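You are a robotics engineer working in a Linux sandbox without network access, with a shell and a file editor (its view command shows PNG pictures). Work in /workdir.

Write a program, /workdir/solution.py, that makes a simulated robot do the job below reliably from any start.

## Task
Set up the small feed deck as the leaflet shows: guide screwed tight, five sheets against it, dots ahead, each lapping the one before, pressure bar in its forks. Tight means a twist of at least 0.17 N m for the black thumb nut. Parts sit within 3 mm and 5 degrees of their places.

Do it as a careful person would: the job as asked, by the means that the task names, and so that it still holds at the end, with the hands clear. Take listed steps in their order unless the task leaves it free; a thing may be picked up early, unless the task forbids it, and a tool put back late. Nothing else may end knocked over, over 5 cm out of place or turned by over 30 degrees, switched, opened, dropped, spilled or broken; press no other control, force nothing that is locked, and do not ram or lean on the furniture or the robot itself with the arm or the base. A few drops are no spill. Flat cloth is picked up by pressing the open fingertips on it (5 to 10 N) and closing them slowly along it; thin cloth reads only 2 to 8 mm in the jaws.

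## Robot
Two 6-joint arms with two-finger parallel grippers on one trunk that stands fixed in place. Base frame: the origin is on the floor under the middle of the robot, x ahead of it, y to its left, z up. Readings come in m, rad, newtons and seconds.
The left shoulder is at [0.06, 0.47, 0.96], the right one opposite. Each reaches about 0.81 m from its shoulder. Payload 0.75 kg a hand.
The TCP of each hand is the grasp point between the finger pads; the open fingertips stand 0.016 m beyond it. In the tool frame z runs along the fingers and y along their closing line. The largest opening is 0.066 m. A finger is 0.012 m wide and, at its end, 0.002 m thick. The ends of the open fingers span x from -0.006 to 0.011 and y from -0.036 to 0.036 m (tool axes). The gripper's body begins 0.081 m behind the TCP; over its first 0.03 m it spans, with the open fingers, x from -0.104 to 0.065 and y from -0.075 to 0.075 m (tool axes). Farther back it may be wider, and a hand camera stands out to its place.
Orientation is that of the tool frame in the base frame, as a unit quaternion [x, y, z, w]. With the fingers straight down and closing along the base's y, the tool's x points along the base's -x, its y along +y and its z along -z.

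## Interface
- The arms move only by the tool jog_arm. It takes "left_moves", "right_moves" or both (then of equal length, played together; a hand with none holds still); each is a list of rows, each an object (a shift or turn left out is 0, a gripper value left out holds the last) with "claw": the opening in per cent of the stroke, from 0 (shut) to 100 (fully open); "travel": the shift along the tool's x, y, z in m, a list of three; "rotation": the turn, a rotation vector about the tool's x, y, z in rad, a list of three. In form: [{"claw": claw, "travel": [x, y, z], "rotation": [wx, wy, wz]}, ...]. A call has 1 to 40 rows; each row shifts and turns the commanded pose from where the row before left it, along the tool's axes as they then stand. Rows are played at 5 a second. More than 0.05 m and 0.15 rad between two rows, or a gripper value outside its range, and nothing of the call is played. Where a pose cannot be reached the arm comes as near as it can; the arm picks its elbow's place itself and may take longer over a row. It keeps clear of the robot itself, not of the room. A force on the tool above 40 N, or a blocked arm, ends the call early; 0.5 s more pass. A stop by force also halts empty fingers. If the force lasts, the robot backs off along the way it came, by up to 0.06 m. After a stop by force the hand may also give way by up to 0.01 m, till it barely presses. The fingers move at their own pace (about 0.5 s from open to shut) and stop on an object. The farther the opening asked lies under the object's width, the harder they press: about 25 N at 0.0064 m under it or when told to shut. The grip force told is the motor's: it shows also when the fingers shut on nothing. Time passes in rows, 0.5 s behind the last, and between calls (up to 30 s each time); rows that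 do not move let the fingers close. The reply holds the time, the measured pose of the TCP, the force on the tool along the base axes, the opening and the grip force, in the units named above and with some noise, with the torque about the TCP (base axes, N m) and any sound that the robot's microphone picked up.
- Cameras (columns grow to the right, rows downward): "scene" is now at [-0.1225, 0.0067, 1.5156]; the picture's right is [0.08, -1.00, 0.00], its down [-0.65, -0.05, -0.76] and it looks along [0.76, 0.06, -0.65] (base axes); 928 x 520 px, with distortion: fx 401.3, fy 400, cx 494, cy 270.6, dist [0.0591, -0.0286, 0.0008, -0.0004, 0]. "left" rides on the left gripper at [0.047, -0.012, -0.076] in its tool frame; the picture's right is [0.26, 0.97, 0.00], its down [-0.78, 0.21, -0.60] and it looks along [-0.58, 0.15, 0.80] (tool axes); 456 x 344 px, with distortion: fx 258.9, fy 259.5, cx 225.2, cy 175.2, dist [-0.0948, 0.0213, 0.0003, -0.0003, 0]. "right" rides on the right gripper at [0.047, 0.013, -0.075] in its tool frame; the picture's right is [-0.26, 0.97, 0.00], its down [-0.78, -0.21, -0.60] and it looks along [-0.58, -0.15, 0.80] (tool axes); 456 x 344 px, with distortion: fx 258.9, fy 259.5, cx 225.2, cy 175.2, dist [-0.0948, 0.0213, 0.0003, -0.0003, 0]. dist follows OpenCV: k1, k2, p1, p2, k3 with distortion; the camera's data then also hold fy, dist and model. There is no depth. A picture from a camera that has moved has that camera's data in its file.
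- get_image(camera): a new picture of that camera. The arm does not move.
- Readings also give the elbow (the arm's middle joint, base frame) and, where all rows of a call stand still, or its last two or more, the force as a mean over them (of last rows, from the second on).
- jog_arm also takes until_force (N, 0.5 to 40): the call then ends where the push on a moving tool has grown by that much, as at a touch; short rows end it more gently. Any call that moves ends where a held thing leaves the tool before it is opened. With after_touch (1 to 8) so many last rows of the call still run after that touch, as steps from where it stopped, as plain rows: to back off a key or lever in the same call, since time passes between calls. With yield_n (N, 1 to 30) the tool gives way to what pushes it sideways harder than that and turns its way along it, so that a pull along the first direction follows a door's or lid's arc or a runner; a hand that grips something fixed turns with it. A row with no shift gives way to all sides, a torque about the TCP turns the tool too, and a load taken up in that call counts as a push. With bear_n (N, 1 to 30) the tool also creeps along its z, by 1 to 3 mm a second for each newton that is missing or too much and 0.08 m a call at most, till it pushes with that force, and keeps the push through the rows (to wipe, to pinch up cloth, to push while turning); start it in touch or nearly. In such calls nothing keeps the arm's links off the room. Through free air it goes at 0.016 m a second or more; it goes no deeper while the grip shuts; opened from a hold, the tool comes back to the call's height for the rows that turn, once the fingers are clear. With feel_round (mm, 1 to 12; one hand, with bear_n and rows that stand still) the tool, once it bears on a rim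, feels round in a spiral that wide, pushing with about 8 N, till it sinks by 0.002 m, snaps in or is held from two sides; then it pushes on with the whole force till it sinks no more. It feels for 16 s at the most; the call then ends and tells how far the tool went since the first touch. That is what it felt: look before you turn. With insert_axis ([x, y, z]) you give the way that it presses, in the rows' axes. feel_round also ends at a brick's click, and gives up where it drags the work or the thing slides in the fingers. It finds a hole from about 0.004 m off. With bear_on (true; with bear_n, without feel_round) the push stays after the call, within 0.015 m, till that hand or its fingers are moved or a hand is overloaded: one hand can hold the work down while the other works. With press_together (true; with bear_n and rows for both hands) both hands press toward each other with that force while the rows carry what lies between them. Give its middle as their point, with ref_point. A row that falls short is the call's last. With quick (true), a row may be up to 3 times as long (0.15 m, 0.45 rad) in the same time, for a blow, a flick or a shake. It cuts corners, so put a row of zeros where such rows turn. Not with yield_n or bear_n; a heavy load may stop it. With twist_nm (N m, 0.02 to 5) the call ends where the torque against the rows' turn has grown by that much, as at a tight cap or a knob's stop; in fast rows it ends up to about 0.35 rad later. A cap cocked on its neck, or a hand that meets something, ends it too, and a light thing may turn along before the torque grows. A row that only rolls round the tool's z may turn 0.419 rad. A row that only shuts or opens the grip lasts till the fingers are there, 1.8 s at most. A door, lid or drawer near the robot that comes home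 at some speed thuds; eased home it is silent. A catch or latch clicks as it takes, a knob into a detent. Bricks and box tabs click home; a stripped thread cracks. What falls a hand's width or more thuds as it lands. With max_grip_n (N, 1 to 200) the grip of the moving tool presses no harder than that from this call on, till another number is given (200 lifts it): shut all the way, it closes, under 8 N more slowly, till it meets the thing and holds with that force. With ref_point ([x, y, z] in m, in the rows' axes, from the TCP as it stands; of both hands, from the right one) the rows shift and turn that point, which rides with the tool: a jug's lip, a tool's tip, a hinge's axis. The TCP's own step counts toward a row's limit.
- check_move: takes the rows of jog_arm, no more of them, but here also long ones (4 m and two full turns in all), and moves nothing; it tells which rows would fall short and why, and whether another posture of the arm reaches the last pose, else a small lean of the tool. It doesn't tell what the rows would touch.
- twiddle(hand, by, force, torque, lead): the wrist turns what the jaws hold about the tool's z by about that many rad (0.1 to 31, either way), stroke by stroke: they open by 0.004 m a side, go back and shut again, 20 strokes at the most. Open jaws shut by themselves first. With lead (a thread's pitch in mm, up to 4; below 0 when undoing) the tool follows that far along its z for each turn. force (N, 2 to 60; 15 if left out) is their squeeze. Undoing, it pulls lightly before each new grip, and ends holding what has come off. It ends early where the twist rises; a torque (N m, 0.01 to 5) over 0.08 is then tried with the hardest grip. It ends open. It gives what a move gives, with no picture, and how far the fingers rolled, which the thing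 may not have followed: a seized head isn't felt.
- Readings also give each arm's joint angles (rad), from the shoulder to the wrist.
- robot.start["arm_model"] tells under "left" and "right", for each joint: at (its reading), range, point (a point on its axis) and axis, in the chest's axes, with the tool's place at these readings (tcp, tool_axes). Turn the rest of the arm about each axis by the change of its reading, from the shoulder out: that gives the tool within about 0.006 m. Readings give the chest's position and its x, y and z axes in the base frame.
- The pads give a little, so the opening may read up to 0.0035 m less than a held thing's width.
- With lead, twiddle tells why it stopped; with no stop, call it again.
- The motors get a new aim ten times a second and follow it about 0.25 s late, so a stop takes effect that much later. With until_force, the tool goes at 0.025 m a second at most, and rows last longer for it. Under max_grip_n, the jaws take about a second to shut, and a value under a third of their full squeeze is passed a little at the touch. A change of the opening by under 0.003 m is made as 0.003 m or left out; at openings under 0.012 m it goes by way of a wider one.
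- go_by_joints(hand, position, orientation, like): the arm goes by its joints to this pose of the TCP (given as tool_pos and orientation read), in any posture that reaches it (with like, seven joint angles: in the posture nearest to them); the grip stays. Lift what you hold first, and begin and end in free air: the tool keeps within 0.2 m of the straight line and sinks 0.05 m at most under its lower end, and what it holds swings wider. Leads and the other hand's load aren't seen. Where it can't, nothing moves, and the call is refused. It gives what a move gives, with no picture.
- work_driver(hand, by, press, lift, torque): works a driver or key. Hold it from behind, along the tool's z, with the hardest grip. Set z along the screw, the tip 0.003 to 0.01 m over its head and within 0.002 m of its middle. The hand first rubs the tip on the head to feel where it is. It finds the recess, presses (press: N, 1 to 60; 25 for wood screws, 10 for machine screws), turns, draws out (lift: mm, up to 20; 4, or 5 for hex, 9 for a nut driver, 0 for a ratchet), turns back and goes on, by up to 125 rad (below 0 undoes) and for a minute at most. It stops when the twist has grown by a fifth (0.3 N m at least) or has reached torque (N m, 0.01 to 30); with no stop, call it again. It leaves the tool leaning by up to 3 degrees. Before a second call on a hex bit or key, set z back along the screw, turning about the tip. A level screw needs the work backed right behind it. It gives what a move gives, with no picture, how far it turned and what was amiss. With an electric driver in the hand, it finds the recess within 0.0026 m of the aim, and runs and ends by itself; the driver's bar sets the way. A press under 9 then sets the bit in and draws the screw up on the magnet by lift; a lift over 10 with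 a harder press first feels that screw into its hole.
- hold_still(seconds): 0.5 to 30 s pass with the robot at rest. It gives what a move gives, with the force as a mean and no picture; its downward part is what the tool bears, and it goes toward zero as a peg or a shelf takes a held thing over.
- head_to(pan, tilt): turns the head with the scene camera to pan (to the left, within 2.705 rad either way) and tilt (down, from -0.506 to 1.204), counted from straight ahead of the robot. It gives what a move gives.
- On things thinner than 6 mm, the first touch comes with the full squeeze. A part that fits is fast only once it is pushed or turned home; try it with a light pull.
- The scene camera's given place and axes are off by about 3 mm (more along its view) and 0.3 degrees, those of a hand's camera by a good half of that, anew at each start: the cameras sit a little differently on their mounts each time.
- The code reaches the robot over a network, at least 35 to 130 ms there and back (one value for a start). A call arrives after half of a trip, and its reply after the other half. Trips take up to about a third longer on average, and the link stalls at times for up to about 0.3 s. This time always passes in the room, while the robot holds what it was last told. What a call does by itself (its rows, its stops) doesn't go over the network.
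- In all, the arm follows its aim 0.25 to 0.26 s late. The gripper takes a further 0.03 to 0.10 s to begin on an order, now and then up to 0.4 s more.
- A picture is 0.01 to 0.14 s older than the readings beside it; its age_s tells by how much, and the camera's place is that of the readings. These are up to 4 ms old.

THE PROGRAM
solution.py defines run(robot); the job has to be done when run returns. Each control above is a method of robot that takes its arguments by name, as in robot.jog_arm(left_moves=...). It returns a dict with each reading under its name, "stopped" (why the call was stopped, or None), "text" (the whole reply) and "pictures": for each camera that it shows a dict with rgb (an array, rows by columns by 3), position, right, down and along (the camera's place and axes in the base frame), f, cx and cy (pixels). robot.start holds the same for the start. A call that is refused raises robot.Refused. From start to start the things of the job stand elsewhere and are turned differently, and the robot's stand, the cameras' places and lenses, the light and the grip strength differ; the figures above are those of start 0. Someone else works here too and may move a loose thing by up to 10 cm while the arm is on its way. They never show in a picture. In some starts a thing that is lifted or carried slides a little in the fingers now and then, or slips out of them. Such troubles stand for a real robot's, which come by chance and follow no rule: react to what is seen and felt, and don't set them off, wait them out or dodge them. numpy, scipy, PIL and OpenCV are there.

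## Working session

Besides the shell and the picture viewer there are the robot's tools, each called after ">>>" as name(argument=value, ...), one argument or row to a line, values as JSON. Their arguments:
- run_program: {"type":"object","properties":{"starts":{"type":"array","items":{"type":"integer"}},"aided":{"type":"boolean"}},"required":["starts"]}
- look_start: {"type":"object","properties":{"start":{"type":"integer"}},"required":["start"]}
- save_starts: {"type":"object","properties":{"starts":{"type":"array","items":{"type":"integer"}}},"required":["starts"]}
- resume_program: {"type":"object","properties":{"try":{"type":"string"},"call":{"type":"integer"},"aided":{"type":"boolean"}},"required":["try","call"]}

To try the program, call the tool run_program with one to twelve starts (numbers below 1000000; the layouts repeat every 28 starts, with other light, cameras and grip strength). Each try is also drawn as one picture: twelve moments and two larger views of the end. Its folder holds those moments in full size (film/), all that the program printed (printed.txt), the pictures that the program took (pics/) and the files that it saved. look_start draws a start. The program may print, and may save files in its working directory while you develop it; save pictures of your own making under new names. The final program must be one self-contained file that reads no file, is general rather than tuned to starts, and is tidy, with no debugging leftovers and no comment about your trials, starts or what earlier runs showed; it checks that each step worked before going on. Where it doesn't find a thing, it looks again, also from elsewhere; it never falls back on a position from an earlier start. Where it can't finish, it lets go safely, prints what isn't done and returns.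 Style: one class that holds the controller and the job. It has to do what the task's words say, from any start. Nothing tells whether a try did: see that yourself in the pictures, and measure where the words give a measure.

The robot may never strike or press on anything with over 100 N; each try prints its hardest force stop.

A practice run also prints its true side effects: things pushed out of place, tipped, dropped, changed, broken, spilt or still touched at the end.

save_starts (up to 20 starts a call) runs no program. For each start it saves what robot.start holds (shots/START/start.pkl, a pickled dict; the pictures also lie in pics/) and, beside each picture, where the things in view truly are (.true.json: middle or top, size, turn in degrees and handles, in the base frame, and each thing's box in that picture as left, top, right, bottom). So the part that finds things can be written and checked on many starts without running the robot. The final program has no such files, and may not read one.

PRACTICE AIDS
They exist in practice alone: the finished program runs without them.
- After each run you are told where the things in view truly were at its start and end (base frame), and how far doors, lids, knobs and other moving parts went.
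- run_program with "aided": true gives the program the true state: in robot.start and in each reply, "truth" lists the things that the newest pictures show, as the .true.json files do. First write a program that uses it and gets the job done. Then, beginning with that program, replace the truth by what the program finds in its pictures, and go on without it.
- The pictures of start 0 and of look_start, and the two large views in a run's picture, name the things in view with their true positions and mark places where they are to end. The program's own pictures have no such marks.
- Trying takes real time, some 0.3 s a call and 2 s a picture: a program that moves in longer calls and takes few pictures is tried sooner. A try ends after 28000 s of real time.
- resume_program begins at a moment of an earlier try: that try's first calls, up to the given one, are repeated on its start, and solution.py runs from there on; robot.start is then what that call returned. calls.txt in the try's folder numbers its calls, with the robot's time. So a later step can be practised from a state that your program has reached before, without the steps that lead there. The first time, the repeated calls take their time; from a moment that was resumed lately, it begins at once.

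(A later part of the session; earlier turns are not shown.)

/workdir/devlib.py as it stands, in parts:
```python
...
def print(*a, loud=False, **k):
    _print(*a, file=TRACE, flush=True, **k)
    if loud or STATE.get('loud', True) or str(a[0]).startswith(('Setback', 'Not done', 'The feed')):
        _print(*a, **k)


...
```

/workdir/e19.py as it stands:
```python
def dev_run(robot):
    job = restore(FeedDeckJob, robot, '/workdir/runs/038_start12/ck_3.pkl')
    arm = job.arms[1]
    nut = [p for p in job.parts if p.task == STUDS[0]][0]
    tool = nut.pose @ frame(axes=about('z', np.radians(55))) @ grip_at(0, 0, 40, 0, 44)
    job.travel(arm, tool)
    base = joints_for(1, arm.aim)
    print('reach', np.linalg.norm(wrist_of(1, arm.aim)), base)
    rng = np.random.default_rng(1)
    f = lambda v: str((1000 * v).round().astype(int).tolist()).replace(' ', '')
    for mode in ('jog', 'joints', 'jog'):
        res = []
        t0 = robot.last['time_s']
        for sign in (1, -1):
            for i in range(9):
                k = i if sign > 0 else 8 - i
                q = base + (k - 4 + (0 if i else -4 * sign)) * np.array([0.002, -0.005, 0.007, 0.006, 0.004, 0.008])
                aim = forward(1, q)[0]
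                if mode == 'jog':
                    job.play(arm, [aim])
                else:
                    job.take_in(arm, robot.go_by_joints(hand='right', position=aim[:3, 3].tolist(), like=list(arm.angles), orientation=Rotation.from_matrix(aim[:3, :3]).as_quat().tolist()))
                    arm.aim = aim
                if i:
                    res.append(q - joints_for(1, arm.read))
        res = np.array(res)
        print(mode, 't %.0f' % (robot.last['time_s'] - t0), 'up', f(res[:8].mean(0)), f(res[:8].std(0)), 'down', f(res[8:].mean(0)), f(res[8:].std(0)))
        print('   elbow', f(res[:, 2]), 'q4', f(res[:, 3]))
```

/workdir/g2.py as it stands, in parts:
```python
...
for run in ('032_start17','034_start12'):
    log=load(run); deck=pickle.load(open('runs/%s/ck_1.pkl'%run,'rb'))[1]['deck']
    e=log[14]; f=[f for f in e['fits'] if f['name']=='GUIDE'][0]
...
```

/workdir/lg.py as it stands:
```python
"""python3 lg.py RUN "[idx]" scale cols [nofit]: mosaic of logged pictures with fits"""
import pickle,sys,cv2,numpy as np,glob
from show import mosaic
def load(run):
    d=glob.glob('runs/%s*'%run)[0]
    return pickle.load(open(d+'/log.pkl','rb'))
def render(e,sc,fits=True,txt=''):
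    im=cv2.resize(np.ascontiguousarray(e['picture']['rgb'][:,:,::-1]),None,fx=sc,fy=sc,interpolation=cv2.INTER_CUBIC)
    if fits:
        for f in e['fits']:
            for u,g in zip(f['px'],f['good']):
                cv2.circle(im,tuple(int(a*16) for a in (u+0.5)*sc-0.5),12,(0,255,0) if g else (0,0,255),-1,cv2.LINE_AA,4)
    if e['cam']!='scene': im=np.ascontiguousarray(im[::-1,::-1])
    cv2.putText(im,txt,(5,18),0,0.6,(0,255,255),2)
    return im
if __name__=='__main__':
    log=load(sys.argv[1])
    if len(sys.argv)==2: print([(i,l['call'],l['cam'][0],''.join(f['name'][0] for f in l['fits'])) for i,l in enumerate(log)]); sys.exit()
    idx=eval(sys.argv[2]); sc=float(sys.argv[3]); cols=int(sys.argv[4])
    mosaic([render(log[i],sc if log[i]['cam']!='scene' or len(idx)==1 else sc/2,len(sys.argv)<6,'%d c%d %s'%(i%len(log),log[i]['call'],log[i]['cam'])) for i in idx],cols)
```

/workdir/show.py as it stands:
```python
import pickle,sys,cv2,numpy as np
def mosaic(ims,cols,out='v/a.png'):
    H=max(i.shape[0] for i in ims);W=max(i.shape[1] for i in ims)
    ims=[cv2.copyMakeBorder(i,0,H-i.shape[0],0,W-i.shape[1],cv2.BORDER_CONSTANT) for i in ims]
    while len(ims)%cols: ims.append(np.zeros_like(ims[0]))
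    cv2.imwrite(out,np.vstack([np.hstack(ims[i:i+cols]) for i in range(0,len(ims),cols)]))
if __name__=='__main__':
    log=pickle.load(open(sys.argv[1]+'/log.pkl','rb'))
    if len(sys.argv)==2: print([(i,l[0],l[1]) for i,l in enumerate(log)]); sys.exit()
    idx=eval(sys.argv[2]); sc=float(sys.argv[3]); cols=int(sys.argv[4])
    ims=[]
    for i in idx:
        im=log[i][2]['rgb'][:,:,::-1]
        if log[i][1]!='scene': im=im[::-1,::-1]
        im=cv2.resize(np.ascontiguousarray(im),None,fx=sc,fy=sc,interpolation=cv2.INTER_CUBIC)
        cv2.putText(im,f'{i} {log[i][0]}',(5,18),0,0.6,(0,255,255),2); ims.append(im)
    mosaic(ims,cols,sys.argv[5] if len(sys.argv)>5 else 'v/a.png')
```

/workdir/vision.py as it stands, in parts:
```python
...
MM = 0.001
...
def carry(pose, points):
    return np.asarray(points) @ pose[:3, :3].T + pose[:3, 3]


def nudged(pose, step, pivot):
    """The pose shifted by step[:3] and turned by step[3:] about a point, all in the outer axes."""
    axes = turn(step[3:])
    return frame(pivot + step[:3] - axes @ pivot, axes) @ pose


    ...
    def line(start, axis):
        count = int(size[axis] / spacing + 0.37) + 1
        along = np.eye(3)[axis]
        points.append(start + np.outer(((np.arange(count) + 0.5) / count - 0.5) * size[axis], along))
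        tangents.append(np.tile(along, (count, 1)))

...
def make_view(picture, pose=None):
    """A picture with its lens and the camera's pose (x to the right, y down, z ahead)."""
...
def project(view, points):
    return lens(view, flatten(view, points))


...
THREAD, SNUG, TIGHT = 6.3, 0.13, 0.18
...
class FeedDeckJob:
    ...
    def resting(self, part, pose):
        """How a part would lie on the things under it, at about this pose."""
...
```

```bash
cd /workdir
python3 - <<'E'
from lg import *
import glob
bad=[];n=0
for d in sorted(glob.glob('runs/038*')):
    L=load(d[5:]+'/../'+d[5:]) if 0 else pickle.load(open(d+'/log.pkl','rb'))
    for i,l in enumerate(L):
        for f in l['fits']:
            if f['name']=='DECK' and l['cam']!='scene':
                n+=1
                if f['share']<0.62 and len(f['px'])>=60: bad.append((d[14:],i,l['cam'][0],round(float(f['share']),2),len(f['px']),l))
print(n,[b[:5] for b in bad])
bad.sort(key=lambda b:b[3])
mosaic([render(b[5],0.8,True,'%s: %d'%b[:2]) for b in bad[:8]],4)
E
```

```text
354 [('0', 43, 'r', 0.61, 146), ('0', 53, 'l', 0.42, 177), ('1', 46, 'l', 0.43, 176), ('12', 57, 'l', 0.39, 139), ('12', 83, 'l', 0.33, 189), ('15', 46, 'l', 0.5, 169), ('23', 39, 'l', 0.45, 165), ('9', 28, 'r', 0.58, 103), ('9', 35, 'r', 0.6, 482)]
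```

View /workdir/v/a.png

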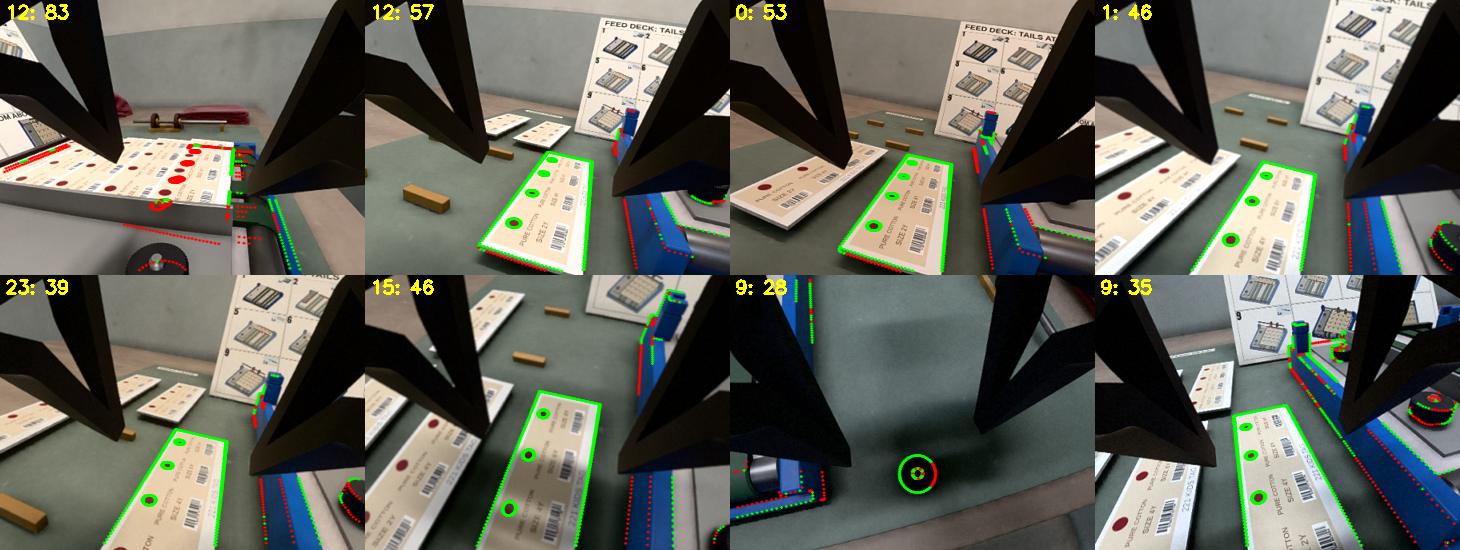

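```bash
cd /workdir && cat > top.py <<'E'
"""top view (deck frame) of logged hand pictures at a height"""
import sys,pickle
from vision import *
from lg import load
def topview(run,i,z,xr,yr,sc=4):
    L=load(run); e=L[i]; c,s=pickle.load(open(__import__('glob').glob('runs/%s*'%run)[0]+'/ck_1.pkl','rb'))
    f=e['fits'][0]; v=make_view(e['picture'],f['pose']); D=nudged(f['fitted'][0],f['step'],f['pivot'])
    ys,xs=np.meshgrid(np.arange(yr[1],yr[0],-1/sc),np.arange(xr[1],xr[0],-1/sc))
    px=project(v,carry(D,np.stack([xs,ys,np.full_like(xs,z)],-1)*MM)).astype(np.float32)
    im=cv2.remap(np.ascontiguousarray(e['picture']['rgb'][:,:,::-1]),px[...,0],px[...,1],cv2.INTER_CUBIC)
    for x in range(xr[0]//20*20,xr[1],20):
        r=int((xr[1]-x)*sc); cv2.line(im,(0,r),(12,r),(0,255,255),1); cv2.putText(im,str(x),(14,r+4),0,0.4,(0,255,255),1)
    for y in range(yr[0]//20*20,yr[1],20):
        q=int((yr[1]-y)*sc); cv2.line(im,(q,0),(q,12),(0,255,255),1); cv2.putText(im,str(y),(q-12,24),0,0.4,(0,255,255),1)
    return im
if __name__=='__main__':
    cv2.imwrite('v/a.png',topview('038_start12',88,9,(-150,30),(140,310),4))
E
python3 top.py
```

```text
(no output)
```

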